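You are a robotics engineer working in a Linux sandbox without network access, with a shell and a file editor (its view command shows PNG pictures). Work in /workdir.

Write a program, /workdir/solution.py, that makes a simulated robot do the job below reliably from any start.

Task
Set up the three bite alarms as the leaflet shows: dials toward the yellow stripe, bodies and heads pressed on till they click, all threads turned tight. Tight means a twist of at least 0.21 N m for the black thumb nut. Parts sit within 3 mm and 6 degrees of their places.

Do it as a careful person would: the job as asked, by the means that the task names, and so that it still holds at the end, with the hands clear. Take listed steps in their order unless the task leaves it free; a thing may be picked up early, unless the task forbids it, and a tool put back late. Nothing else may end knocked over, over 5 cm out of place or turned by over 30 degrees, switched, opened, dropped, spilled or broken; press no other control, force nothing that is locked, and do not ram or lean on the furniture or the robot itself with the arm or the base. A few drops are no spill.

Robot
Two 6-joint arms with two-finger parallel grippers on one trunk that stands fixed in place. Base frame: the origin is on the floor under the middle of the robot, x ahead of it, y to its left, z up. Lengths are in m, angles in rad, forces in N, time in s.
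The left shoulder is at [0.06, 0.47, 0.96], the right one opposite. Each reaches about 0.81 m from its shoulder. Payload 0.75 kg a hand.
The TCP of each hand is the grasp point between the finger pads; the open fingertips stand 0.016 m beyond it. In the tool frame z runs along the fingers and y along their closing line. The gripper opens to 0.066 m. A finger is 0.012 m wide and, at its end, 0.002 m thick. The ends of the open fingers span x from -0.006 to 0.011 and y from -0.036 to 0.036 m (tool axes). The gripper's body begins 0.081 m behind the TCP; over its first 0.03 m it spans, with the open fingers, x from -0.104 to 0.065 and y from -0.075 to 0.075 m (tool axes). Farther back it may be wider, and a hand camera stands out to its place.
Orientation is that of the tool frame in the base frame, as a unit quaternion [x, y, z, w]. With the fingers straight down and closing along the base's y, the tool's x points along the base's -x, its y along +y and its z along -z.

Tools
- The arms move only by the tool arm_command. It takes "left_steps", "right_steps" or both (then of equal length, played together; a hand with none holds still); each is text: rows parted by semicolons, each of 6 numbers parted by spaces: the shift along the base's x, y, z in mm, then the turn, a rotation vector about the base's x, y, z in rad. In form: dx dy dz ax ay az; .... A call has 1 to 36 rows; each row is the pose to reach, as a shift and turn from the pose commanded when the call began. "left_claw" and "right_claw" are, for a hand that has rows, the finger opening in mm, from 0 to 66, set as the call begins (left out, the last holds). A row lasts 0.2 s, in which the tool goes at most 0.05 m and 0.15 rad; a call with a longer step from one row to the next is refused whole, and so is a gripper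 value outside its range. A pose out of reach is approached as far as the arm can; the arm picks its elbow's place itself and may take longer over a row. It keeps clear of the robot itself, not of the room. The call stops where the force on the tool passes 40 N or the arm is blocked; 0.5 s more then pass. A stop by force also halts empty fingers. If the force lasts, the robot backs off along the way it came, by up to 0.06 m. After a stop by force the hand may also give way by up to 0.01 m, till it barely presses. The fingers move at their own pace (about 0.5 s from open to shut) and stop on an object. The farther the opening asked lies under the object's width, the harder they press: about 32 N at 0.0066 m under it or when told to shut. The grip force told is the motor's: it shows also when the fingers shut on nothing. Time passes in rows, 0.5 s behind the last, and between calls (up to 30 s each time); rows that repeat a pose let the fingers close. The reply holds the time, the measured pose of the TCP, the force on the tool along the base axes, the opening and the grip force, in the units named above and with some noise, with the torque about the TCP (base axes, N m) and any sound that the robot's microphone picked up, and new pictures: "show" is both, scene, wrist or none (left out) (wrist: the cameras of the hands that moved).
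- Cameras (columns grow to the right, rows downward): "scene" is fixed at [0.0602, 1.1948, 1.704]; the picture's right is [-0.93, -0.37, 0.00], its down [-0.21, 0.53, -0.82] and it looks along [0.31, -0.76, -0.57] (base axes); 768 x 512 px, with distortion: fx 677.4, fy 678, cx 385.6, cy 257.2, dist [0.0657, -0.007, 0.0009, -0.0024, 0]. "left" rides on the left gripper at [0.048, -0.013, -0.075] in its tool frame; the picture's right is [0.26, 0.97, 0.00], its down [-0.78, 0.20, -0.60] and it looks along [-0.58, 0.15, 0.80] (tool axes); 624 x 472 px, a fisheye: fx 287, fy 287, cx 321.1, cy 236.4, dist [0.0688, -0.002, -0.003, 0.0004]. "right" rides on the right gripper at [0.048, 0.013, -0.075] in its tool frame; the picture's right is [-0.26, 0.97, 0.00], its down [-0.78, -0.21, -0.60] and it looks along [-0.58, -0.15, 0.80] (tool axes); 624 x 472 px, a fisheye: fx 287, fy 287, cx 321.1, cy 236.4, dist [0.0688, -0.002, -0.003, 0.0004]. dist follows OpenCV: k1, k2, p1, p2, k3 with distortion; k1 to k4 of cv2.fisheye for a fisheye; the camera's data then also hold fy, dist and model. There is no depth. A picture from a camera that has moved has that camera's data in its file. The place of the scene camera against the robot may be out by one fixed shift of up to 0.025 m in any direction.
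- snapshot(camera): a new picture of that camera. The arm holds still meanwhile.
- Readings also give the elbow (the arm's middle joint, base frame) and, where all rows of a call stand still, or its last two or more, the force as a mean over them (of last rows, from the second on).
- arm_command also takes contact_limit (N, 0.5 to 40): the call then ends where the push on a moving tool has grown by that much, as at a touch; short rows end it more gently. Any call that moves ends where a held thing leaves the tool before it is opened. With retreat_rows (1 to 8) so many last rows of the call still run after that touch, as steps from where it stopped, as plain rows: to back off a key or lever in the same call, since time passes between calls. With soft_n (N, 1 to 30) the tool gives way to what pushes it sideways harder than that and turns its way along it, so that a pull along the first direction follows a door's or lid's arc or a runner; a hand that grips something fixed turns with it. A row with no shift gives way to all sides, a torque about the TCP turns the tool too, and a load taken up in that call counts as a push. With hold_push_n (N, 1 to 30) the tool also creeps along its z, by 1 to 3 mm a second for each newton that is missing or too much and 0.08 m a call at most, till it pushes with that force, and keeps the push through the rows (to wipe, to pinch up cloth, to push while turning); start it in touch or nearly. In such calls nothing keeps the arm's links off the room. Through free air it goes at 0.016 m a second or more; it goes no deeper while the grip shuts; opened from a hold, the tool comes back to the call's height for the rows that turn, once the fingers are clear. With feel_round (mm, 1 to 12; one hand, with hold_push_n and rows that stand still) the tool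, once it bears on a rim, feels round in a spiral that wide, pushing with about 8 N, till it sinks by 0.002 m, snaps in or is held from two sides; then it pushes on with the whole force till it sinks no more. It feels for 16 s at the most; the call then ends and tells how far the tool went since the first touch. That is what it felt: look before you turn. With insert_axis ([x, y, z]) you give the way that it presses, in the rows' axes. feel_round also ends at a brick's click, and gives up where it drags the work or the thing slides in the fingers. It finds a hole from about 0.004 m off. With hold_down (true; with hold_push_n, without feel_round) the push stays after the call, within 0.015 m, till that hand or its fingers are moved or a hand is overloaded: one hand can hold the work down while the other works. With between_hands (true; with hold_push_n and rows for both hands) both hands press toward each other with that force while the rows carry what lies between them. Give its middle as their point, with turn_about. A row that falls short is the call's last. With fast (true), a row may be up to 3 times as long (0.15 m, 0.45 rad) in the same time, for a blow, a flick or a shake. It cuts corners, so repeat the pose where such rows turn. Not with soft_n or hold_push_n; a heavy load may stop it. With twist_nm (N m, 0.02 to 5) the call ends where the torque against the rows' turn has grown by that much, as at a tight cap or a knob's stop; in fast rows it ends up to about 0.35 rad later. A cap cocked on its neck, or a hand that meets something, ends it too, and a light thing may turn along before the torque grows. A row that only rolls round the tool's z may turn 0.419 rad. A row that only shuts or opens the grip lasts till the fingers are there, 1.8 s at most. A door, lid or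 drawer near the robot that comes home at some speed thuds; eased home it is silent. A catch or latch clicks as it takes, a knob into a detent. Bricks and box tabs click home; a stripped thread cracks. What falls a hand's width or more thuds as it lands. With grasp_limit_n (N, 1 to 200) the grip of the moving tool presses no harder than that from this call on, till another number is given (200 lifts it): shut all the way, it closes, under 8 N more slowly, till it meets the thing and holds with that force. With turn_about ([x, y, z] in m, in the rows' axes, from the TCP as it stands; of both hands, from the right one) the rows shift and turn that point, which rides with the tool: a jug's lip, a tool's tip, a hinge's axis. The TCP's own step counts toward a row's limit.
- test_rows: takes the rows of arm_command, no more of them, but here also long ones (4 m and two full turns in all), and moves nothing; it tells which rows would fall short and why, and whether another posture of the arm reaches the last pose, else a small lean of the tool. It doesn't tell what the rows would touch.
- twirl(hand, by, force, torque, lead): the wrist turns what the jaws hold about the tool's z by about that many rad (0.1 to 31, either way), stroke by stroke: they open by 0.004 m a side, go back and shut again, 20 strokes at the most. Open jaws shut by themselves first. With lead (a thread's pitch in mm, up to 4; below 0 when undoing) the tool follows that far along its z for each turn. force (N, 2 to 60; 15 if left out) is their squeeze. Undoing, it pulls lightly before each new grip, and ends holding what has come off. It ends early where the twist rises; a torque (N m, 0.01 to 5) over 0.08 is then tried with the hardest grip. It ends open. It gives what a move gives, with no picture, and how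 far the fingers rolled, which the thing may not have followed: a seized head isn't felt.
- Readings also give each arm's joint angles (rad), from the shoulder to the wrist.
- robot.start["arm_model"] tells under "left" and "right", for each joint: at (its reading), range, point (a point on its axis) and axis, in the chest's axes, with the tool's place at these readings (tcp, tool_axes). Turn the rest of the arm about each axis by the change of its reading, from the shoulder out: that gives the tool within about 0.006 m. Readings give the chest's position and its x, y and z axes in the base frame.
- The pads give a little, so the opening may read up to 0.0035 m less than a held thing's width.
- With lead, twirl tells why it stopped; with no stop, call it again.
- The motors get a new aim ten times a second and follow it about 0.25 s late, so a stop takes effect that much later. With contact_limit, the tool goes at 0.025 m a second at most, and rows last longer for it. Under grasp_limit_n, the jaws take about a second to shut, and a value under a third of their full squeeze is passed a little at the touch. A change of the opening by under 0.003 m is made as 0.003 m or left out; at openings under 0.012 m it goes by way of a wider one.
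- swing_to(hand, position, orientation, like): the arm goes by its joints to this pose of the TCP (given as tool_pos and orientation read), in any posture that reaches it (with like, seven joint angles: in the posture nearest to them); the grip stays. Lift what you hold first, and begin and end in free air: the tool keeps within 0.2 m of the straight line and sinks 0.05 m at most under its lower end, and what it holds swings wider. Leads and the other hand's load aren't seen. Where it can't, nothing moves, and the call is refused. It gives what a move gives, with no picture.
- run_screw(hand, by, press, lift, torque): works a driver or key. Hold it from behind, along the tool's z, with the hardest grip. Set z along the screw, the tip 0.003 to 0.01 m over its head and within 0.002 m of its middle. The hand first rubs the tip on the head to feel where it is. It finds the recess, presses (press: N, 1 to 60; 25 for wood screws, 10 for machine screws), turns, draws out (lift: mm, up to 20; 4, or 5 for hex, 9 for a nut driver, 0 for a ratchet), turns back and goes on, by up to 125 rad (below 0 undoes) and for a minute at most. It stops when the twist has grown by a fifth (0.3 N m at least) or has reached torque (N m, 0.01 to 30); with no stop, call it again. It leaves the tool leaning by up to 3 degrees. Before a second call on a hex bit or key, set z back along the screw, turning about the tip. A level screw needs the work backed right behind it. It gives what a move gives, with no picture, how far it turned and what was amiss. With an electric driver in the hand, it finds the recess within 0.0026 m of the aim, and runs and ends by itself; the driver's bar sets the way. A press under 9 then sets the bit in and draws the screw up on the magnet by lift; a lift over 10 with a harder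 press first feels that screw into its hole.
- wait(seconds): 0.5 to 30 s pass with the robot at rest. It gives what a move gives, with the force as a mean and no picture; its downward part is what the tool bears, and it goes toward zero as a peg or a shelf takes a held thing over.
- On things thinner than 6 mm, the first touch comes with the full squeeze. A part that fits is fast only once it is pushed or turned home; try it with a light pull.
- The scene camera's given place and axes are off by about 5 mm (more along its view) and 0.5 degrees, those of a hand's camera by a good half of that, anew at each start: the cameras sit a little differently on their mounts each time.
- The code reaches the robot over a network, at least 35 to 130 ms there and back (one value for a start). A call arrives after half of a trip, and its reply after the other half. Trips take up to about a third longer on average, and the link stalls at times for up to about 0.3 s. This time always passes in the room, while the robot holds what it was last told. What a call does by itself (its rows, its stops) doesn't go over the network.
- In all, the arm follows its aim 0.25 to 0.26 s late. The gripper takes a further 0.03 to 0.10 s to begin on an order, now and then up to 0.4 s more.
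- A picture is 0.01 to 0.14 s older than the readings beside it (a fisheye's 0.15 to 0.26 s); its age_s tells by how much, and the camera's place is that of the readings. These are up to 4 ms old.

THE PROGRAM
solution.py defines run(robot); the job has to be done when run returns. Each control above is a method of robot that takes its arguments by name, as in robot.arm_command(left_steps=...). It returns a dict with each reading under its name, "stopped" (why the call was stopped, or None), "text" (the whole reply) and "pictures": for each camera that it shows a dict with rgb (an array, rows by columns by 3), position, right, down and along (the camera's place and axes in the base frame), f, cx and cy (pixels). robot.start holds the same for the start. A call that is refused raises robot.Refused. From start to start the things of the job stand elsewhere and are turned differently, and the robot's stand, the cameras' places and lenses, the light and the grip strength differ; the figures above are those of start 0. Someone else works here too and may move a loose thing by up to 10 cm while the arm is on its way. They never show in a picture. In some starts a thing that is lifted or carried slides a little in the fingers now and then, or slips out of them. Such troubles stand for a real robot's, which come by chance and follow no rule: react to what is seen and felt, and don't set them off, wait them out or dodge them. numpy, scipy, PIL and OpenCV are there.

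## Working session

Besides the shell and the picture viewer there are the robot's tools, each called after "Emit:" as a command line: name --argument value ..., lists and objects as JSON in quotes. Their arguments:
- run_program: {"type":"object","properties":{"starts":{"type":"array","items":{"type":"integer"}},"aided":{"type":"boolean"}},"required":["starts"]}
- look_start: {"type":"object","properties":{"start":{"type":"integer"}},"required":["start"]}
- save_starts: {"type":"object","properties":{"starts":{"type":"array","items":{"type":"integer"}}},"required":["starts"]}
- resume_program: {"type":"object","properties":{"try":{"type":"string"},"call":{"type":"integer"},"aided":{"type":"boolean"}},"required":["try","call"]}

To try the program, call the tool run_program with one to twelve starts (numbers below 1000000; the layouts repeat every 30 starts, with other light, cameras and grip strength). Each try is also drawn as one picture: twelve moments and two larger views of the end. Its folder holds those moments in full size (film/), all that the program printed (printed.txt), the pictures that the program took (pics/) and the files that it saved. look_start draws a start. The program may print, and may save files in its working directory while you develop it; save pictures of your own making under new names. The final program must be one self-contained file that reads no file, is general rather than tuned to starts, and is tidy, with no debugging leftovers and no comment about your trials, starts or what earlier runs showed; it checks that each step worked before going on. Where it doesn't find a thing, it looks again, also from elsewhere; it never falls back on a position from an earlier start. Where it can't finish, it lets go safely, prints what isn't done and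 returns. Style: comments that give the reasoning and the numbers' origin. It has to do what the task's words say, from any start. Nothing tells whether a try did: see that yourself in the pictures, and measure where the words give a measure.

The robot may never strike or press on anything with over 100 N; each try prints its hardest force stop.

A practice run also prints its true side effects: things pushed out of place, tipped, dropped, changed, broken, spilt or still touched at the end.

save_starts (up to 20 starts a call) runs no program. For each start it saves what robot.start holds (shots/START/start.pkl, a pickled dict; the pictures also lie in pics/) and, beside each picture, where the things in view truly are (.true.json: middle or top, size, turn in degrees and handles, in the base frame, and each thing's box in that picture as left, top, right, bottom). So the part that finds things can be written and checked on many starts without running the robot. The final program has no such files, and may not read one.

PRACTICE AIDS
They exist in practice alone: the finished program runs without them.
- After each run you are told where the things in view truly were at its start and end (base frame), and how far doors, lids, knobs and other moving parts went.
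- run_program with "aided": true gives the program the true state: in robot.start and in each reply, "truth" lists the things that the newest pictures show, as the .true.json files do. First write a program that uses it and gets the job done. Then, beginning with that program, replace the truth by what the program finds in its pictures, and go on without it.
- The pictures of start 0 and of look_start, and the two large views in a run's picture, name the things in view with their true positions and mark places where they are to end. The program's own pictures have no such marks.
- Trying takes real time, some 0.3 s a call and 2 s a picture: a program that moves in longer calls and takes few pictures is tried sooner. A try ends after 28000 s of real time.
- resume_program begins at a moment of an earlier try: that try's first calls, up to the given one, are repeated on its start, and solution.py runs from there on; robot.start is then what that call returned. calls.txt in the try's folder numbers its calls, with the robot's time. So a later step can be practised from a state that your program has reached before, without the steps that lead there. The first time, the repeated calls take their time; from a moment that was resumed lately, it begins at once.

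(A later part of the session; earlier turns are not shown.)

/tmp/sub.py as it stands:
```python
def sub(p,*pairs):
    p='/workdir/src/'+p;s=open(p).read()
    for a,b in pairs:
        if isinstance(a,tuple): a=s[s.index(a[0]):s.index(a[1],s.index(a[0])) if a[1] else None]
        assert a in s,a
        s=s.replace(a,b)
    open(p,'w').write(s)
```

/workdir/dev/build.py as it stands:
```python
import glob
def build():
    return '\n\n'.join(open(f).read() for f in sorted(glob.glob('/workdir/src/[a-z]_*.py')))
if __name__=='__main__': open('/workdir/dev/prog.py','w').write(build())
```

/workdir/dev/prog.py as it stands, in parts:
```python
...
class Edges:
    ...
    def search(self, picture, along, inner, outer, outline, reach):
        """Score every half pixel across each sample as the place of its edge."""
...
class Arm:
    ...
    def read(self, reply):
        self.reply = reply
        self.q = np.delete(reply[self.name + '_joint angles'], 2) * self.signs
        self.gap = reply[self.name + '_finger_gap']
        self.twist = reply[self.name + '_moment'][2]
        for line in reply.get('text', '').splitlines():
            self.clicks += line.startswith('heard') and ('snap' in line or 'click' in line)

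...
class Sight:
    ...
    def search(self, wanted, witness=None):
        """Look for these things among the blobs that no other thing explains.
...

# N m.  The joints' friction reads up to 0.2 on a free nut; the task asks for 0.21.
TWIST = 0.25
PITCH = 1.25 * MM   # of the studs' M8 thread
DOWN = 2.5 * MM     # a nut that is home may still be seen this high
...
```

View /tmp/a.png

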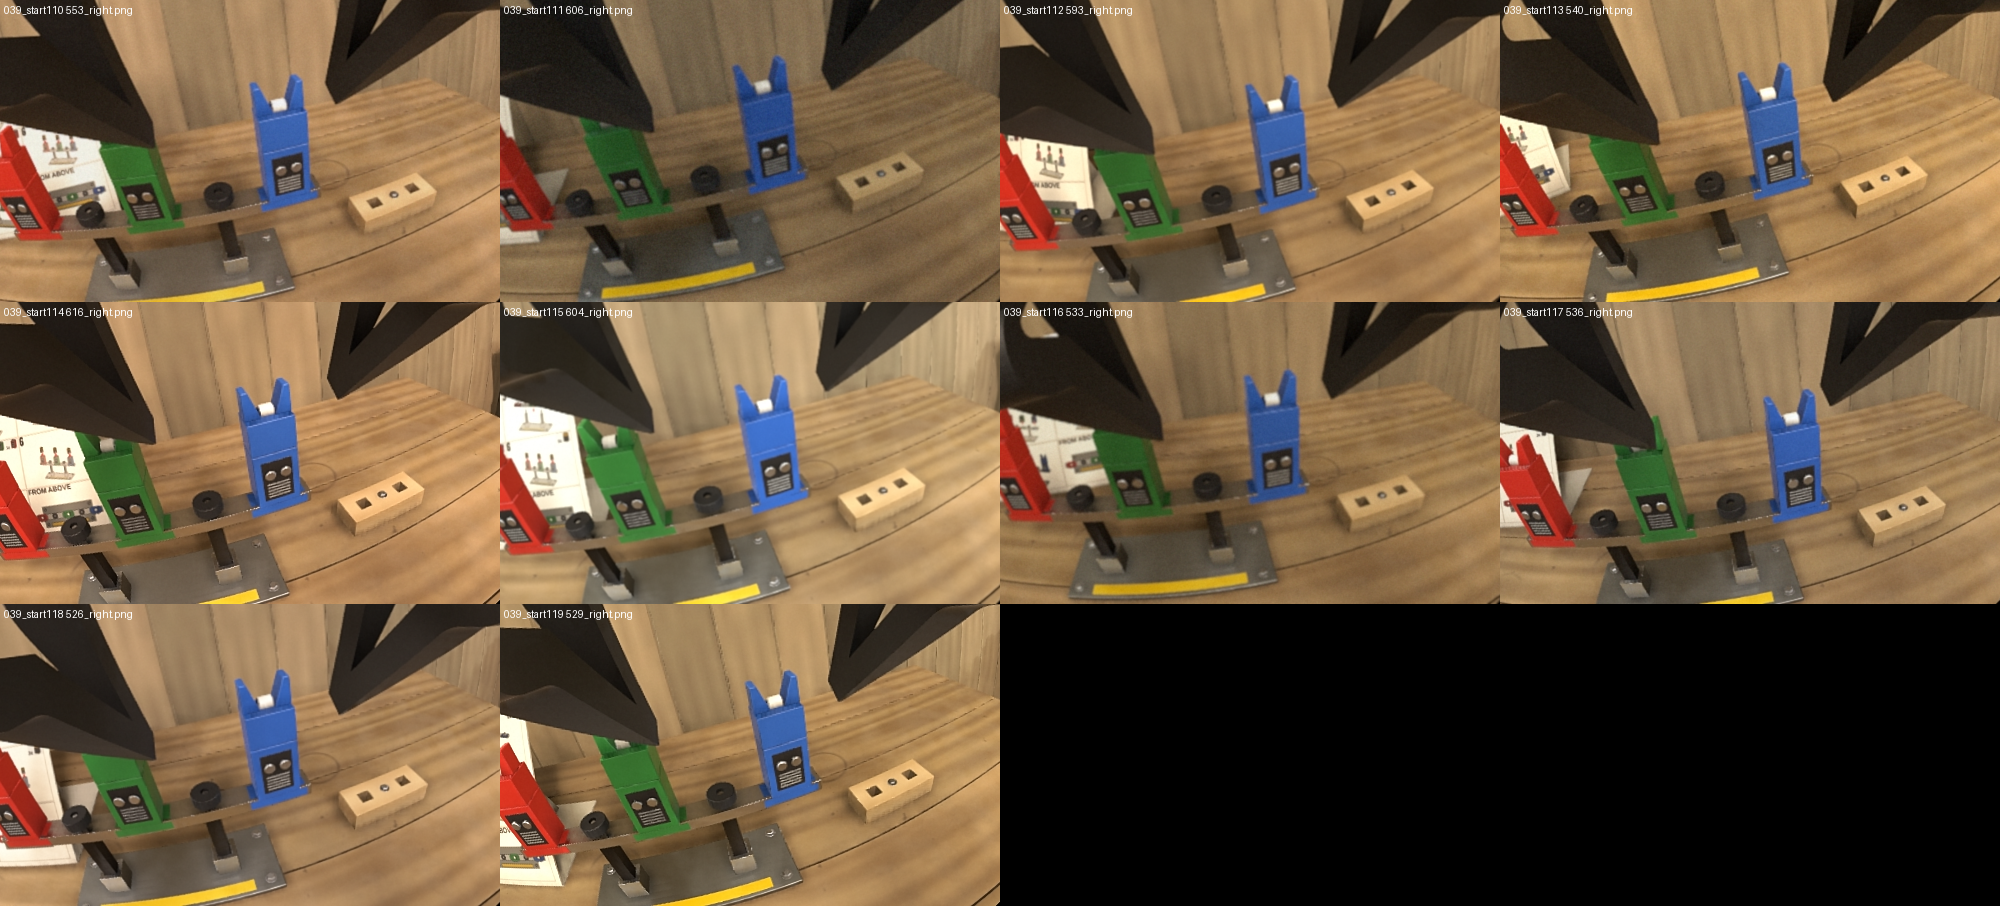

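```bash
cd /workdir; cat > /tmp/w/thr.py <<'E'
import re,glob,sys,numpy as np,collections
D=collections.defaultdict(list)
for f in sorted(glob.glob('runs/02[16]_*/notes.txt')+glob.glob('runs/03[269]_*/notes.txt')):
    s=open(f).read()
    for side in('left','right'):
        m=re.search(r'== %s nut.*?(?=\n\s*\d+ == |\Z)'%side,s,re.S)
        if not m: continue
        S=[]
        for l in m[0].splitlines():
            a=re.search(r'stroke Mz (\S+) gap (\S+) ?(short|long)? ?(.*)',l);b=re.search(r'  nut \[\s*\S+\s+\S+\s+(\S+)\s*\] \w+ \S+(?: (\S+) (\S+))?$',l)
            if a: S.append([float(a[1]),a[4].strip(),None,a[3]])
            if b and S: S[-1][2]=b[3] and float(b[3])
        if not S or S[-1][2] is None: continue
        end=S[-1][2];left=0;prev=end
        for x in S[::-1]:
            left=left+((x[2]-prev+20)%360-20) if x[2] is not None and left<400 else 999;prev=x[2]
            state='free' if left>55 else 'tight' if left<15 else 'between'
            if x[3] or state=='free':
                if x[1]: D[side,state,'stops'].append(0)
                else: D[side,state,x[3] or 'long'].append(x[0])
for k in sorted(D):
    v=np.array(D[k]);print(k,len(v),' '.join('>%.2f: %d'%(t,(v>t).sum()) for t in(.25,.28,.30,.33)),'max %.2f'%v.max())
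E
python /tmp/w/thr.py; grep -n TWIST src/*.py; grep -h STOP runs/039*/notes.txt | cut -c1-120
```

```text
('left', 'between', 'long') 5 >0.25: 4 >0.28: 4 >0.30: 4 >0.33: 4 max 0.43
('left', 'between', 'short') 6 >0.25: 2 >0.28: 2 >0.30: 2 >0.33: 2 max 0.57
('left', 'between', 'stops') 2 >0.25: 0 >0.28: 0 >0.30: 0 >0.33: 0 max 0.00
('left', 'free', 'long') 645 >0.25: 10 >0.28: 1 >0.30: 0 >0.33: 0 max 0.29
('left', 'free', 'short') 27 >0.25: 0 >0.28: 0 >0.30: 0 >0.33: 0 max 0.25
('left', 'tight', 'long') 29 >0.25: 27 >0.28: 26 >0.30: 26 >0.33: 23 max 0.74
('left', 'tight', 'short') 73 >0.25: 52 >0.28: 49 >0.30: 45 >0.33: 40 max 0.60
('left', 'tight', 'stops') 9 >0.25: 0 >0.28: 0 >0.30: 0 >0.33: 0 max 0.00
('right', 'between', 'long') 17 >0.25: 9 >0.28: 6 >0.30: 6 >0.33: 6 max 0.54
('right', 'between', 'short') 20 >0.25: 6 >0.28: 6 >0.30: 5 >0.33: 5 max 0.56
('right', 'between', 'stops') 1 >0.25: 0 >0.28: 0 >0.30: 0 >0.33: 0 max 0.00
('right', 'free', 'long') 1020 >0.25: 1 >0.28: 0 >0.30: 0 >0.33: 0 max 0.27
('right', 'free', 'short') 33 >0.25: 0 >0.28: 0 >0.30: 0 >0.33: 0 max 0.19
('right', 'tight', 'long') 91 >0.25: 73 >0.28: 70 >0.30: 67 >0.33: 62 max 0.61
('right', 'tight', 'short') 148 >0.25: 69 >0.28: 57 >0.30: 49 >0.33: 38 max 0.57
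('right', 'tight', 'stops') 11 >0.25: 0 >0.28: 0 >0.30: 0 >0.33: 0 max 0.00
src/k_mounting.py:6:TWIST = 0.25
src/k_mounting.py:178:        arm.follow(arc(grasps[2::2] + grasps[-1:], 0.001), push=0, twist_nm=TWIST)
src/k_mounting.py:180:        held = 1 if arm.twist > TWIST or 'torque' in (arm.stopped or '') else 0.5 * bool(arm.stopped)
 60 STOP stopped in row 3 (right hand): the force on the tool passed its limit at 40 N (the readings are from after the 
350 STOP stopped in row 5 (right hand): the held thing left the tool; the commanded pose is now the measured one
 76 STOP stopped in row 6 (left hand): the held thing left the tool; the commanded pose is now the measured one
 66 STOP stopped in row 5 (left hand): the force on the tool passed its limit at 40 N (the readings are from after the s
```

```bash
cd /workdir; PYTHONPATH=/tmp python - <<'E'
from sub import sub
sub('k_mounting.py',('''# N m.  The joints' friction reads up to 0.2 on a free nut; the task asks for 0.21.
TWIST = 0.25
''','''# N m.  The task asks for 0.21, but the joints' friction alone may read nearly this much.
TWIST = 0.29
'''))
E
python dev/build.py; cp dev/prog.py solution.py; python -m py_compile solution.py && echo compiled; awk 'length>110' solution.py | wc -l; grep -n -i -E "open\(|pickle|truth|/workdir|start [0-9]|trial" solution.py; diff runs/030_start120/solution.py solution.py
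```

```text
compiled
0
1787a1788,1789
>         # A little ahead of the fingers, they hide nothing of it; a long thing needs 30 mm more.
>         behind = 0.03 if thing.shape.radius < 0.06 else 0
1792d1793
<                 # A little ahead of the fingers, they hide nothing of it.
1794c1795
<                         @ Pose((0.03, 0, -far)))
---
>                         @ Pose((behind, 0, -far)))
1883c1884,1889
<         if cost == np.inf:
---
>         if cost < np.inf:
>             self.put_down(arm, spot)
>         elif not thing.tumbled:
>             thing.tumble()   # it cannot be stood up like this, but perhaps laid down
>             self.set_aside(arm)
>         else:
1885d1890
<         self.put_down(arm, spot)
1892,1893c1897,1898
< # N m.  The joints' friction reads up to 0.2 on a free nut; the task asks for 0.21.
< TWIST = 0.25
---
> # N m.  The task asks for 0.21, but the joints' friction alone may read nearly this much.
> TWIST = 0.29
1894a1900
> DOWN = 2.5 * MM     # a nut that is home may still be seen this high
1957a1964
>         grip = arm.grip
1975a1983,1984
>             if angle_of(arm.grip - grip) > 20:
>                 break   # turned this far in the fingers, it needs a new grip
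2056c2065
<         """Grip the nut, swing through these grasps, and back open.  Tells if the nut held against it."""
---
>         """Grip the nut, swing through these grasps, and back open.  Tells how surely it held (0 to 1)."""
2062c2071,2072
<         held = arm.twist > TWIST or 'torque' in (arm.stopped or '')
---
>         # A nut that stands fast may also drag the hand to a stop, but so might a collision.
>         held = 1 if arm.twist > TWIST or 'torque' in (arm.stopped or '') else 0.5 * bool(arm.stopped)
2067c2077
<         arm.follow(arc(way), show=show or held)
---
>         arm.follow(arc(way), show=show or held > 0)
2076c2086,2087
<         grip.  Fingers that slip on it wander off, so those strokes are short.
---
>         grip, which slips at about 0.4 N m.  Fingers that slip wander off and drag at the stand from
>         about 35 degrees on, so the strokes after a hold are of 20.
2081,2084c2092,2095
<         holds, held, turned = [], False, 0
<         limit = ((nut.pose - nut.place.pose)[2] / PITCH + 2) * 360
<         while turned < limit and len(holds) < 3:
<             some = grasps[:9] if held else grasps
---
>         height = (nut.pose - nut.place.pose)[2]
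>         holds, held, tight, turned, limit = [], 0, False, 0, (height / PITCH + 2) * 360
>         while turned < limit and not tight:
>             some = grasps[:5] if held else grasps
2086,2087c2097
<             low = (nut.pose - nut.place.pose)[2] < 0.0025
<             held = self.stroke(arm, nut, some, grasps, low or turned // 360 > before // 360)
---
>             held = self.stroke(arm, nut, some, grasps, height < DOWN or turned // 360 > before // 360)
2089c2099,2100
<             holds = [old for old in holds if old - height < 0.0006] + [height] * int(held and height < 0.0025)
---
>             holds.append((height, held * (height < DOWN)))
>             tight = sum(surety for then, surety in holds if then - height < PITCH / 2) >= 3
2091c2102
<         return len(holds) >= 3
---
>         return tight
2217c2228
<         for _ in range(6):
---
>         for _ in range(10):
```

Emit:
run_program --starts '[150,151,152,153,154,155,156,157,158,159]'

```text
start 150: the program ran to its end; ended at 1682 s after 493 calls; force stops 0; side effects: none; picture: runs/040_start150/film.png
truly, at the start (base frame, m): square post middle [0.61, -0.218, 0.81], turned -90.0 degrees; square post middle [0.61, -0.282, 0.81], turned -90.0 degrees; buzz bar middle [0.456, 0.081, 0.754], turned -90.0 degrees; alarm battery middle [0.384, -0.256, 0.764], turned -110.0 degrees; alarm battery middle [0.646, -0.279, 0.764], turned -81.0 degrees; black thumb nut middle [0.34, -0.107, 0.748], turned -102.0 degrees; black thumb nut middle [0.528, -0.261, 0.748], turned -106.0 degrees; red alarm body middle [0.459, 0.381, 0.773], turned -72.0 degrees; red alarm head middle [0.577, 0.453, 0.77], turned -70.0 degrees; green alarm body middle [0.469, 0.48, 0.773],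 turned -116.0 degrees; green alarm head middle [0.541, 0.275, 0.77], turned -89.0 degrees; blue alarm body middle [0.372, 0.249, 0.773], turned -97.0 degrees; blue alarm head middle [0.531, 0.347, 0.77], turned -122.0 degrees
truly, at the end (base frame, m): square post middle [0.59, -0.02, 0.812], turned 178.0 degrees; square post middle [0.59, 0.12, 0.812], turned -2.0 degrees; buzz bar middle [0.59, 0.05, 0.862], turned -90.0 degrees; alarm battery middle [0.59, -0.09, 0.926], turned 90.0 degrees; black thumb nut middle [0.59, 0.12, 0.87], turned -45.0 degrees; black thumb nut middle [0.59, -0.02, 0.87], turned -31.0 degrees; red alarm body middle [0.589, 0.19, 0.895], turned -90.0 degrees; red alarm head middle [0.589, 0.19, 0.954], turned -89.0 degrees; green alarm body middle [0.59, 0.05, 0.895], turned -90.0 degrees; green alarm head middle [0.59, 0.05, 0.954], turned -90.0 degrees; blue alarm body middle [0.591, -0.09, 0.895], turned -90.0 degrees; blue alarm head middle [0.591, -0.09, 0.954], turned -90.0 degrees

start 151: the program ran to its end; ended at 1768 s after 504 calls; force stops 0; side effects: none; picture: runs/040_start151/film.png
truly, at the start (base frame, m): square post middle [0.61, -0.218, 0.81], turned -90.0 degrees; square post middle [0.61, -0.282, 0.81], turned -90.0 degrees; buzz bar middle [0.426, 0.062, 0.754], turned -73.0 degrees; alarm battery middle [0.421, -0.248, 0.764], turned -60.0 degrees; alarm battery middle [0.411, -0.305, 0.764], turned -56.0 degrees; alarm battery middle [0.505, -0.411, 0.764], turned -74.0 degrees; black thumb nut middle [0.395, -0.181, 0.748], turned -119.0 degrees; black thumb nut middle [0.453, -0.15, 0.748], turned -96.0 degrees; red alarm body middle [0.382, 0.277, 0.773], turned -122.0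 degrees; red alarm head middle [0.466, 0.476, 0.77], turned -102.0 degrees; green alarm body middle [0.352, 0.403, 0.773], turned -113.0 degrees; green alarm head middle [0.678, 0.198, 0.77], turned -123.0 degrees; blue alarm body middle [0.574, 0.226, 0.773], turned -76.0 degrees; blue alarm head middle [0.562, 0.413, 0.77], turned -73.0 degrees
truly, at the end (base frame, m): square post middle [0.59, -0.02, 0.812], turned 179.0 degrees; square post middle [0.59, 0.12, 0.812], turned -2.0 degrees; buzz bar middle [0.591, 0.05, 0.862], turned -90.0 degrees; black thumb nut middle [0.59, -0.02, 0.87], turned 172.0 degrees; black thumb nut middle [0.59, 0.12, 0.87], turned -44.0 degrees; red alarm body middle [0.591, 0.19, 0.895], turned -90.0 degrees; red alarm head middle [0.591, 0.19, 0.954], turned -90.0 degrees; green alarm body middle [0.591, 0.05, 0.895], turned -90.0 degrees; green alarm head middle [0.591, 0.05, 0.954], turned -90.0 degrees; blue alarm body middle [0.591, -0.09, 0.895], turned -90.0 degrees; blue alarm head middle [0.591, -0.09, 0.954], turned -90.0 degrees
blue battery: the battery slipped out of the fingers

start 152: the program ran to its end; ended at 1916 s after 542 calls; force stops 1, the hardest at 40 N; side effects: none; picture: runs/040_start152/film.png
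truly, at the start (base frame, m): square post middle [0.61, -0.218, 0.81], turned -90.0 degrees; square post middle [0.61, -0.282, 0.81], turned -90.0 degrees; buzz bar middle [0.408, 0.023, 0.754], turned -77.0 degrees; alarm battery middle [0.516, -0.262, 0.764], turned -101.0 degrees; alarm battery middle [0.67, -0.343, 0.764], turned -52.0 degrees; alarm battery middle [0.517, -0.318, 0.764], turned -91.0 degrees; black thumb nut middle [0.404, -0.196, 0.748], turned -53.0 degrees; black thumb nut middle [0.455, -0.325, 0.748], turned -122.0 degrees; red alarm body middle [0.366, 0.377, 0.773], turned -103.0 degrees; red alarm head middle [0.509, 0.503, 0.77], turned -58.0 degrees; green alarm body middle [0.486, 0.429, 0.773], turned -90.0 degrees; green alarm head middle [0.61, 0.239, 0.77], turned -95.0 degrees; blue alarm body middle [0.509, 0.251, 0.773], turned -56.0 degrees; blue alarm head middle [0.554, 0.331, 0.77], turned -91.0 degrees
truly, at the end (base frame, m): square post middle [0.59, -0.02, 0.812], turned -2.0 degrees; square post middle [0.59, 0.12, 0.812], turned -1.0 degrees; buzz bar middle [0.589, 0.05, 0.862], turned -90.0 degrees; black thumb nut middle [0.589, 0.119, 0.87], turned 0.0 degrees; black thumb nut middle [0.59, -0.02, 0.87], turned -178.0 degrees; red alarm body middle [0.589, 0.19, 0.895], turned -90.0 degrees; red alarm head middle [0.589, 0.19, 0.954], turned -90.0 degrees; green alarm body middle [0.589, 0.05, 0.895], turned -90.0 degrees; green alarm head middle [0.589, 0.05, 0.954], turned -90.0 degrees; blue alarm body middle [0.59, -0.09, 0.895], turned -90.0 degrees; blue alarm head middle [0.589, -0.09, 0.954], turned -90.0 degrees
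right post: the post does not go home

start 153: the program ran to its end; ended at 1493 s after 571 calls; force stops 69, the hardest at 72 N; side effects: none; picture: runs/040_start153/film.png
truly, at the start (base frame, m): square post middle [0.61, -0.218, 0.81], turned -90.0 degrees; square post middle [0.61, -0.282, 0.81], turned -90.0 degrees; buzz bar middle [0.439, 0.049, 0.754], turned -114.0 degrees; alarm battery middle [0.427, -0.232, 0.764], turned -93.0 degrees; alarm battery middle [0.655, -0.337, 0.764], turned -67.0 degrees; alarm battery middle [0.54, -0.382, 0.764], turned -64.0 degrees; black thumb nut middle [0.564, -0.126, 0.748], turned -110.0 degrees; black thumb nut middle [0.566, -0.295, 0.748], turned -72.0 degrees; red alarm body middle [0.464, 0.394, 0.773], turned -72.0 degrees; red alarm head middle [0.538, 0.444, 0.77], turned -106.0 degrees; green alarm body middle [0.442, 0.469, 0.773], turned -75.0 degrees; green alarm head middle [0.63, 0.32, 0.77], turned -67.0 degrees; blue alarm body middle [0.596, 0.219, 0.773], turned -83.0 degrees; blue alarm head middle [0.54, 0.302, 0.77], turned -104.0 degrees
truly, at the end (base frame, m): 
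left nut: the nut is not on its stud
right nut: the left arm was stopped on its way
right nut: the left arm was stopped on its way
right nut: the left arm was stopped on its way
right nut: the left arm was stopped on its way
right nut: the left arm was stopped on its way
right nut: the left arm was stopped on its way
right nut: the left arm was stopped on its way
right nut: the left arm was stopped on its way
right nut: the left arm was stopped on its way
right nut: the left arm was stopped on its way
Not done: right nut did not work out.  Not mounted: red body, green body, blue body, red head, green head, blue head, battery, battery, battery, nut.
withdrawing: the left arm was stopped on its way
withdrawing: the nut slipped out of the fingers

start 154: the program ran to its end; ended at 1743 s after 505 calls; force stops 0; side effects: none; picture: runs/040_start154/film.png
truly, at the start (base frame, m): square post middle [0.61, -0.218, 0.81], turned -90.0 degrees; square post middle [0.61, -0.282, 0.81], turned -90.0 degrees; buzz bar middle [0.424, 0.071, 0.754], turned -82.0 degrees; alarm battery middle [0.511, -0.32, 0.764], turned -94.0 degrees; alarm battery middle [0.659, -0.249, 0.764], turned -80.0 degrees; alarm battery middle [0.552, -0.41, 0.764], turned -112.0 degrees; black thumb nut middle [0.386, -0.137, 0.748], turned -100.0 degrees; black thumb nut middle [0.437, -0.197, 0.748], turned -78.0 degrees; red alarm body middle [0.338, 0.296, 0.773], turned -112.0 degrees; red alarm head middle [0.583, 0.49, 0.77], turned -104.0 degrees; green alarm body middle [0.499, 0.396, 0.773], turned -54.0 degrees; green alarm head middle [0.528, 0.236, 0.77], turned -67.0 degrees; blue alarm body middle [0.435, 0.305, 0.773], turned -108.0 degrees;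 blue alarm head middle [0.588, 0.338, 0.77], turned -106.0 degrees
truly, at the end (base frame, m): square post middle [0.59, -0.02, 0.812], turned 179.0 degrees; square post middle [0.59, 0.12, 0.812], turned -2.0 degrees; buzz bar middle [0.589, 0.05, 0.862], turned -90.0 degrees; black thumb nut middle [0.59, 0.12, 0.87], turned -81.0 degrees; black thumb nut middle [0.59, -0.02, 0.87], turned 6.0 degrees; red alarm body middle [0.589, 0.19, 0.895], turned -90.0 degrees; red alarm head middle [0.59, 0.19, 0.954], turned -90.0 degrees; green alarm body middle [0.589, 0.05, 0.895], turned -91.0 degrees; green alarm head middle [0.589, 0.05, 0.954], turned -90.0 degrees; blue alarm body middle [0.589, -0.09, 0.895], turned -89.0 degrees; blue alarm head middle [0.589, -0.09, 0.954], turned -89.0 degrees

start 155: the program ran to its end; ended at 1974 s after 558 calls; force stops 2, the hardest at 40 N; side effects: none; picture: runs/040_start155/film.png
truly, at the start (base frame, m): square post middle [0.61, -0.218, 0.81], turned -90.0 degrees; square post middle [0.61, -0.282, 0.81], turned -90.0 degrees; buzz bar middle [0.456, 0.072, 0.754], turned -66.0 degrees; alarm battery middle [0.47, -0.389, 0.764], turned -61.0 degrees; alarm battery middle [0.646, -0.413, 0.764], turned -76.0 degrees; alarm battery middle [0.525, -0.296, 0.764], turned -57.0 degrees; black thumb nut middle [0.373, -0.19, 0.748], turned -55.0 degrees; black thumb nut middle [0.499, -0.183, 0.748], turned -76.0 degrees; red alarm body middle [0.358, 0.374, 0.773], turned -81.0 degrees; red alarm head middle [0.494, 0.48, 0.77], turned -100.0 degrees; green alarm body middle [0.487, 0.384, 0.773], turned -66.0 degrees; green alarm head middle [0.635, 0.305, 0.77], turned -72.0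 degrees; blue alarm body middle [0.429, 0.295, 0.773], turned -115.0 degrees; blue alarm head middle [0.52, 0.311, 0.77], turned -91.0 degrees
truly, at the end (base frame, m): square post middle [0.59, -0.02, 0.812], turned 179.0 degrees; square post middle [0.59, 0.12, 0.812], turned -1.0 degrees; buzz bar middle [0.59, 0.05, 0.862], turned -90.0 degrees; black thumb nut middle [0.59, -0.02, 0.87], turned 0.0 degrees; black thumb nut middle [0.59, 0.12, 0.87], turned -121.0 degrees; red alarm body middle [0.59, 0.19, 0.895], turned -90.0 degrees; red alarm head middle [0.59, 0.19, 0.954], turned -92.0 degrees; green alarm body middle [0.59, 0.05, 0.895], turned -90.0 degrees; green alarm head middle [0.59, 0.05, 0.954], turned -90.0 degrees; blue alarm body middle [0.59, -0.09, 0.895], turned -90.0 degrees; blue alarm head middle [0.59, -0.09, 0.954], turned -90.0 degrees
bar: the bar is not where it was
green battery: the battery does not go home

start 156: the program ran to its end; ended at 2141 s after 604 calls; force stops 0; side effects: none; picture: runs/040_start156/film.png
truly, at the start (base frame, m): square post middle [0.61, -0.218, 0.81], turned -90.0 degrees; square post middle [0.61, -0.282, 0.81], turned -90.0 degrees; buzz bar middle [0.429, 0.022, 0.754], turned -114.0 degrees; alarm battery middle [0.503, -0.428, 0.764], turned -54.0 degrees; alarm battery middle [0.555, -0.303, 0.764], turned -125.0 degrees; alarm battery middle [0.673, -0.38, 0.764], turned -67.0 degrees; black thumb nut middle [0.439, -0.219, 0.748], turned -120.0 degrees; black thumb nut middle [0.553, -0.194, 0.748], turned -108.0 degrees; red alarm body middle [0.401, 0.338, 0.773], turned -126.0 degrees; red alarm head middle [0.48, 0.489, 0.77], turned -117.0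 degrees; green alarm body middle [0.493, 0.421, 0.773], turned -72.0 degrees; green alarm head middle [0.564, 0.244, 0.77], turned -123.0 degrees; blue alarm body middle [0.473, 0.323, 0.773], turned -124.0 degrees; blue alarm head middle [0.554, 0.329, 0.77], turned -68.0 degrees
truly, at the end (base frame, m): square post middle [0.59, -0.02, 0.812], turned 0.0 degrees; square post middle [0.59, 0.12, 0.812], turned -1.0 degrees; buzz bar middle [0.591, 0.049, 0.862], turned -89.0 degrees; black thumb nut middle [0.59, 0.12, 0.87], turned -126.0 degrees; black thumb nut middle [0.59, -0.02, 0.87], turned -72.0 degrees; red alarm body middle [0.589, 0.189, 0.895], turned -90.0 degrees; red alarm head middle [0.589, 0.189, 0.954], turned -90.0 degrees; green alarm body middle [0.591, 0.049, 0.895], turned -89.0 degrees; green alarm head middle [0.591, 0.049, 0.954], turned -89.0 degrees; blue alarm body middle [0.592, -0.091, 0.895], turned -89.0 degrees; blue alarm head middle [0.592, -0.091, 0.954], turned -89.0 degrees
right post: the post does not go in

start 157: the program ran to its end; ended at 1765 s after 510 calls; force stops 0; side effects: none; picture: runs/040_start157/film.png
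truly, at the start (base frame, m): square post middle [0.61, -0.218, 0.81], turned -90.0 degrees; square post middle [0.61, -0.282, 0.81], turned -90.0 degrees; buzz bar middle [0.409, 0.018, 0.754], turned -78.0 degrees; alarm battery middle [0.572, -0.425, 0.764], turned -124.0 degrees; alarm battery middle [0.566, -0.3, 0.764], turned -69.0 degrees; alarm battery middle [0.584, -0.358, 0.764], turned -75.0 degrees; black thumb nut middle [0.552, -0.228, 0.748], turned -80.0 degrees; black thumb nut middle [0.446, -0.313, 0.748], turned -78.0 degrees; red alarm body middle [0.354, 0.31, 0.773], turned -117.0 degrees; red alarm head middle [0.596, 0.459, 0.77], turned -123.0 degrees; green alarm body middle [0.344, 0.427, 0.773], turned -83.0 degrees; green alarm head middle [0.615, 0.235, 0.77], turned -127.0 degrees; blue alarm body middle [0.488, 0.329, 0.773], turned -64.0 degrees; blue alarm head middle [0.523, 0.398, 0.77], turned -80.0 degrees
truly, at the end (base frame, m): square post middle [0.59, -0.02, 0.812], turned 179.0 degrees; square post middle [0.59, 0.12, 0.812], turned -2.0 degrees; buzz bar middle [0.59, 0.051, 0.862], turned -90.0 degrees; alarm battery middle [0.591, -0.089, 0.926], turned -89.0 degrees; black thumb nut middle [0.59, 0.12, 0.87], turned -147.0 degrees; black thumb nut middle [0.59, -0.02, 0.87], turned -173.0 degrees; red alarm body middle [0.589, 0.191, 0.895], turned -90.0 degrees; red alarm head middle [0.589, 0.191, 0.954], turned -88.0 degrees; green alarm body middle [0.59, 0.051, 0.895], turned -90.0 degrees; green alarm head middle [0.59, 0.051, 0.954], turned -90.0 degrees; blue alarm body middle [0.591, -0.089, 0.895], turned -89.0 degrees; blue alarm head middle [0.591, -0.089, 0.954], turned -89.0 degrees

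start 158: the program ran to its end; ended at 1786 s after 504 calls; force stops 0; side effects: none; picture: runs/040_start158/film.png
truly, at the start (base frame, m): square post middle [0.61, -0.218, 0.81], turned -90.0 degrees; square post middle [0.61, -0.282, 0.81], turned -90.0 degrees; buzz bar middle [0.45, 0.029, 0.754], turned -114.0 degrees; alarm battery middle [0.481, -0.372, 0.764], turned -82.0 degrees; alarm battery middle [0.521, -0.331, 0.764], turned -112.0 degrees; alarm battery middle [0.548, -0.269, 0.764], turned -53.0 degrees; black thumb nut middle [0.584, -0.113, 0.748], turned -51.0 degrees; black thumb nut middle [0.35, -0.216, 0.748], turned -100.0 degrees; red alarm body middle [0.356, 0.305, 0.773], turned -103.0 degrees; red alarm head middle [0.493, 0.345, 0.77], turned -80.0 degrees; green alarm body middle [0.476, 0.42, 0.773], turned -93.0 degrees; green alarm head middle [0.566, 0.239, 0.77], turned -83.0 degrees; blue alarm body middle [0.503, 0.257, 0.773], turned -73.0 degrees; blue alarm head middle [0.559, 0.331, 0.77], turned -81.0 degrees
truly, at the end (base frame, m): square post middle [0.59, -0.02, 0.812], turned 178.0 degrees; square post middle [0.59, 0.12, 0.812], turned -2.0 degrees; buzz bar middle [0.59, 0.05, 0.862], turned -90.0 degrees; black thumb nut middle [0.59, 0.12, 0.87], turned -74.0 degrees; black thumb nut middle [0.59, -0.02, 0.87], turned -53.0 degrees; red alarm body middle [0.589, 0.19, 0.895], turned -90.0 degrees; red alarm head middle [0.589, 0.19, 0.954], turned -89.0 degrees; green alarm body middle [0.59, 0.05, 0.895], turned -90.0 degrees; green alarm head middle [0.59, 0.05, 0.954], turned -90.0 degrees; blue alarm body middle [0.591, -0.09, 0.895], turned -90.0 degrees; blue alarm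 head middle [0.591, -0.09, 0.954], turned -89.0 degrees

start 159: the program ran to its end; ended at 1800 s after 517 calls; force stops 0; side effects: none; picture: runs/040_start159/film.png
truly, at the start (base frame, m): square post middle [0.61, -0.218, 0.81], turned -90.0 degrees; square post middle [0.61, -0.282, 0.81], turned -90.0 degrees; buzz bar middle [0.428, 0.019, 0.754], turned -84.0 degrees; alarm battery middle [0.567, -0.424, 0.764], turned -124.0 degrees; alarm battery middle [0.413, -0.284, 0.764], turned -90.0 degrees; alarm battery middle [0.737, -0.351, 0.764], turned -109.0 degrees; black thumb nut middle [0.56, -0.244, 0.748], turned -103.0 degrees; black thumb nut middle [0.351, -0.272, 0.748], turned -67.0 degrees; red alarm body middle [0.504, 0.39, 0.773], turned -103.0 degrees; red alarm head middle [0.483, 0.488, 0.77], turned -54.0 degrees; green alarm body middle [0.406, 0.454, 0.773], turned -102.0 degrees; green alarm head middle [0.618, 0.229, 0.77], turned -99.0 degrees; blue alarm body middle [0.513, 0.185, 0.773], turned -83.0 degrees; blue alarm head middle [0.609, 0.418, 0.77], turned -74.0 degrees
truly, at the end (base frame, m): square post middle [0.59, -0.02, 0.812], turned 179.0 degrees; square post middle [0.59, 0.12, 0.812], turned -2.0 degrees; buzz bar middle [0.591, 0.05, 0.862], turned -90.0 degrees; alarm battery middle [0.59, -0.09, 0.926], turned -90.0 degrees; black thumb nut middle [0.59, 0.12, 0.87], turned -138.0 degrees; black thumb nut middle [0.59, -0.02, 0.87], turned -20.0 degrees; red alarm body middle [0.591, 0.19, 0.895], turned -90.0 degrees; red alarm head middle [0.591, 0.19, 0.954], turned -90.0 degrees; green alarm body middle [0.591, 0.05, 0.895], turned -91.0 degrees; green alarm head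 middle [0.59, 0.05, 0.954], turned -90.0 degrees; blue alarm body middle [0.59, -0.09, 0.895], turned -90.0 degrees; blue alarm head middle [0.59, -0.09, 0.954], turned -90.0 degrees
```

View /workdir/runs/040_start153/film.png

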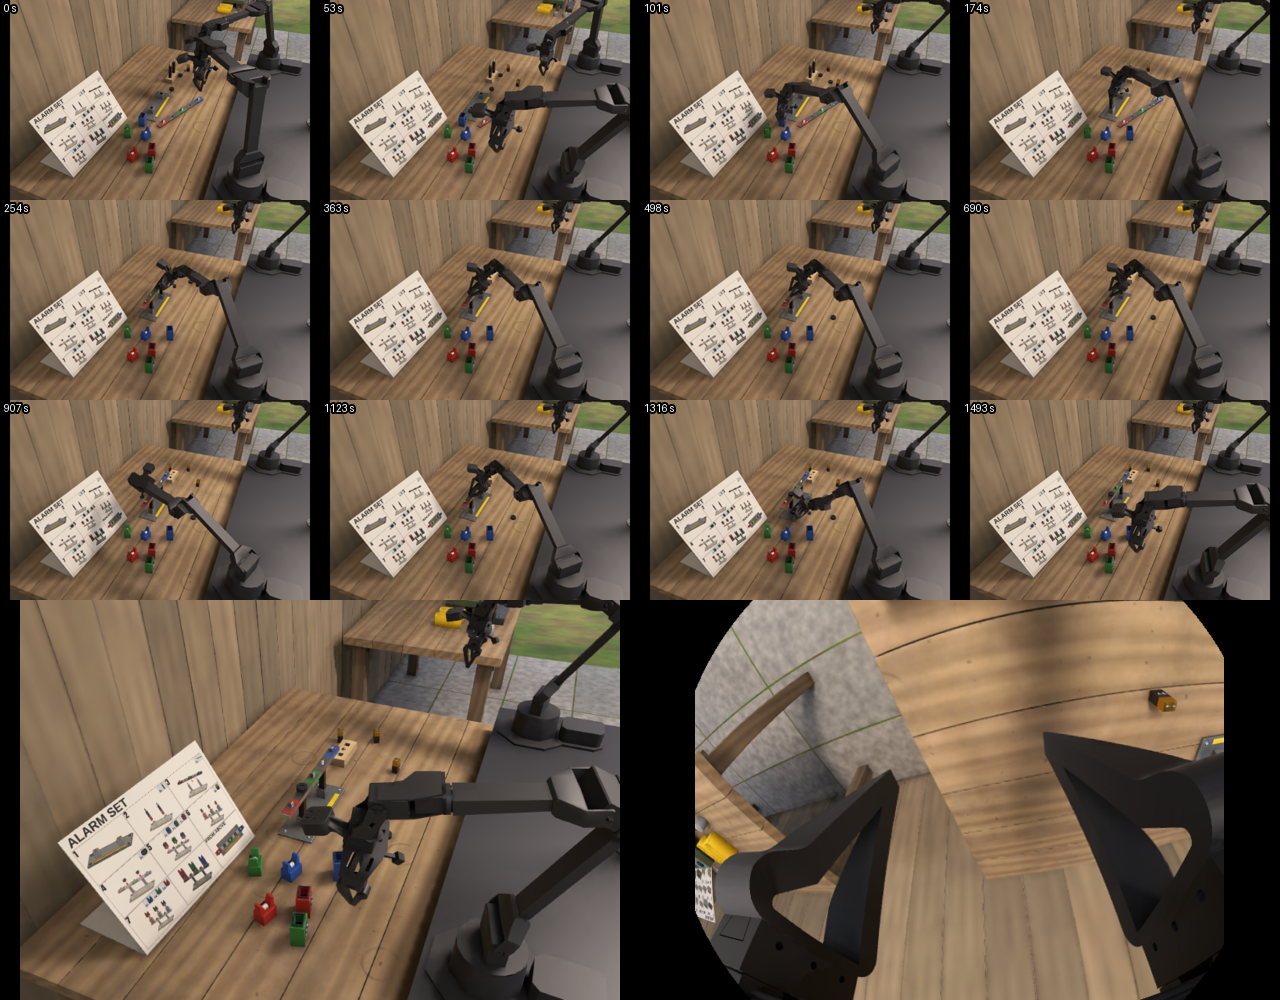

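```bash
cd /workdir; awk '{c=substr($4,1,1); if(c=="s")c=substr($4,1,2); printf "%s%s", ($1%20==1? "\n"$1"@"$2" ":""), c" "}' runs/040_start153/calls.txt | cut -c1-90; echo; ls runs/040_start153/pics | grep png | sed 's/.png//;s/_left/l/;s/_right/r/' | tr '\n' ' '
```

```text
1@2.5 sw sw a a a a a a a a a a a a a a a a a a 
21@87.3 a a a a a a a a a a a a a a a a a a a a 
41@152.9 a a a a a a a a a a a a a a a a a a a a 
61@217.4 a a a a a a a a a a a a a a a a a a a a 
81@290.8 a a a a a a a a a a a a a a a a a a a a 
101@372.2 a a a a a a a a a sw a a a a a a a a sw a 
121@427.8 a a a a a a a sw a a a a a a a a sw a a a 
141@477.0 a a a a a sw a a a a a a a a sw a a a a a 
161@531.6 a a a sw a a a a a a a a sw a a a a a a a 
181@585.8 a a a sw a a a a a a a a a a sw a a a a a 
201@654.5 a a a sw a a a a a a a a sw a a a a a a a 
221@708.5 a sw a a a a a a a a sw a a a a a a a a a 
241@760.9 a a a a a a a a a a a a a a a a a a a a 
261@826.1 a a a a a a a a a a a a a a a a a a a a 
281@908.6 a a a a a a a a a a a a a a a a a a a a 
301@1004.3 a a a a a a a a a a a a a a a a a a a a 
321@1094.7 a a a a a a a a a a a a a a a a sw a a a 
341@1181.0 a a a a a a a a a a a a a a a a a a a a 
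361@1235.5 a a a sw sn a sw sn a sw sn a sw sn a sw sn a sw sn 
381@1255.6 a sw sn a sw sn a sw sn a sw sn a sw sn a sw sn a sw 
401@1279.2 sn a sw sn a sw sn a sw sn a sw sn a sw sn a sw sn a 
421@1311.4 sw sn a sw sn a sw sn a sw sn a sw sn a sw sn a sw sn 
441@1339.4 a sw sn a sw sn a sw sn a sw sn a sw sn a sw sn a sw 
461@1363.2 sn a sw sn a sw sn a sw sn a sw sn a sw sn a sw sn a 
481@1387.6 sw sn a sw sn a sw sn a sw sn a sw sn a sw sn a sw sn 
501@1410.1 a sw sn a sw sn a sw sn a sw sn a sw sn a sw sn a sw 
521@1430.6 sn a sw sn a sw sn a sw sn a sw sn a sw sn a a sw sn 
541@1454.5 a sw sn a sw sn a sw sn a sw sn a sw sn a sw sn a sw 
561@1475.6 sn a sw sn a sw sn a sw sn a 

000l 000r 000_scene 003l 005l 007l 009l 010l 013r 015r 017r 018r 020r 021r 023r 025r 027r 028r 031r 034l 035l 037l 039l 041l 042l 045l 048r 049r 052r 053r 055r 057r 060l 061l 064l 065l 066l 068l 069l 071l 074r 075r 077r 079r 080r 082r 083r 085r 088l 089l 091l 093l 094l 095l 096l 099l 102r 103r 105r 106r 107r 110r 113l 114l 116l 117l 119l 120l 121l 123l 125l 126l 140l 146l 156l 165l 175l 185l 195l 205l 210l 215l 229l 239l 249l 258l 268l 278l 287l 290r 291r 292r 293r 295r 296r 297r 299r 301l 302l 304l 305l 307l 308l 309l 311l 312l 313l 326l 339l 352l 365l 374l 378l 383l 387l 392l 396l 401l 405l 409l 410l 411l 412l 413l 414l 415l 417l 419l 420l 422l 423l 425l 426l 429l 430l 432l 433l 435l 436l 438l 439l 441l 442l 444l 445l 447l 448l 450l 451l 453l 454l 456l 457l 459l 460l 462l 463l 465l 466l 468l 469l 471l 472l 474l 475l 477l 478l 481l 482l 484l 485l 487l 488l 490l 491l 493l 494l 496l 497l 499l 500l 502l 503l 505l 506l 508l 509l 511l 512l 514l 515l 517l 518l 520l 521l 523l 524l 526l 527l 529l 530l 532l 533l 535l 536l 539l 540l 542l 543l 545l 546l 548l 549l 551l 552l 554l 555l 557l 558l 560l 561l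 563l 564l 566l 567l 569l 570l 572l 573l 575l 576l 578l 579l 581l 582l 584l 585l 587l 588l 590l 591l 593l 594l 595l 597l 598l 600l 601l 604l 605l 607l 608l 610l 611l 613l 614l 616l 617l 619l 620l 622l 623l 625l 626l 628l 
```

```bash
cd /workdir; ls runs | tail -15; cmp solution.py runs/040_start150/solution.py && echo same; wc -l solution.py src/*.py; cat runs/040_start153/printed.txt | head -50
```

```text
039_start115
039_start116
039_start117
039_start118
039_start119
040_start150
040_start151
040_start152
040_start153
040_start154
040_start155
040_start156
040_start157
040_start158
040_start159
same
  2272 solution.py
    98 src/a_base.py
   131 src/b_shape.py
   157 src/c_things.py
   229 src/d_vision.py
    56 src/e_linkage.py
   204 src/f_arm.py
   436 src/g_room.py
   110 src/h_looking.py
   246 src/i_planning.py
   205 src/j_skills.py
   210 src/k_mounting.py
   168 src/z_job.py
  4522 total
left nut: the nut is not on its stud
right nut: the left arm was stopped on its way
right nut: the left arm was stopped on its way
right nut: the left arm was stopped on its way
right nut: the left arm was stopped on its way
right nut: the left arm was stopped on its way
right nut: the left arm was stopped on its way
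right nut: the left arm was stopped on its way
right nut: the left arm was stopped on its way
right nut: the left arm was stopped on its way
right nut: the left arm was stopped on its way
Not done: right nut did not work out.  Not mounted: red body, green body, blue body, red head, green head, blue head, battery, battery, battery, nut.
withdrawing: the left arm was stopped on its way
withdrawing: the nut slipped out of the fingers
```

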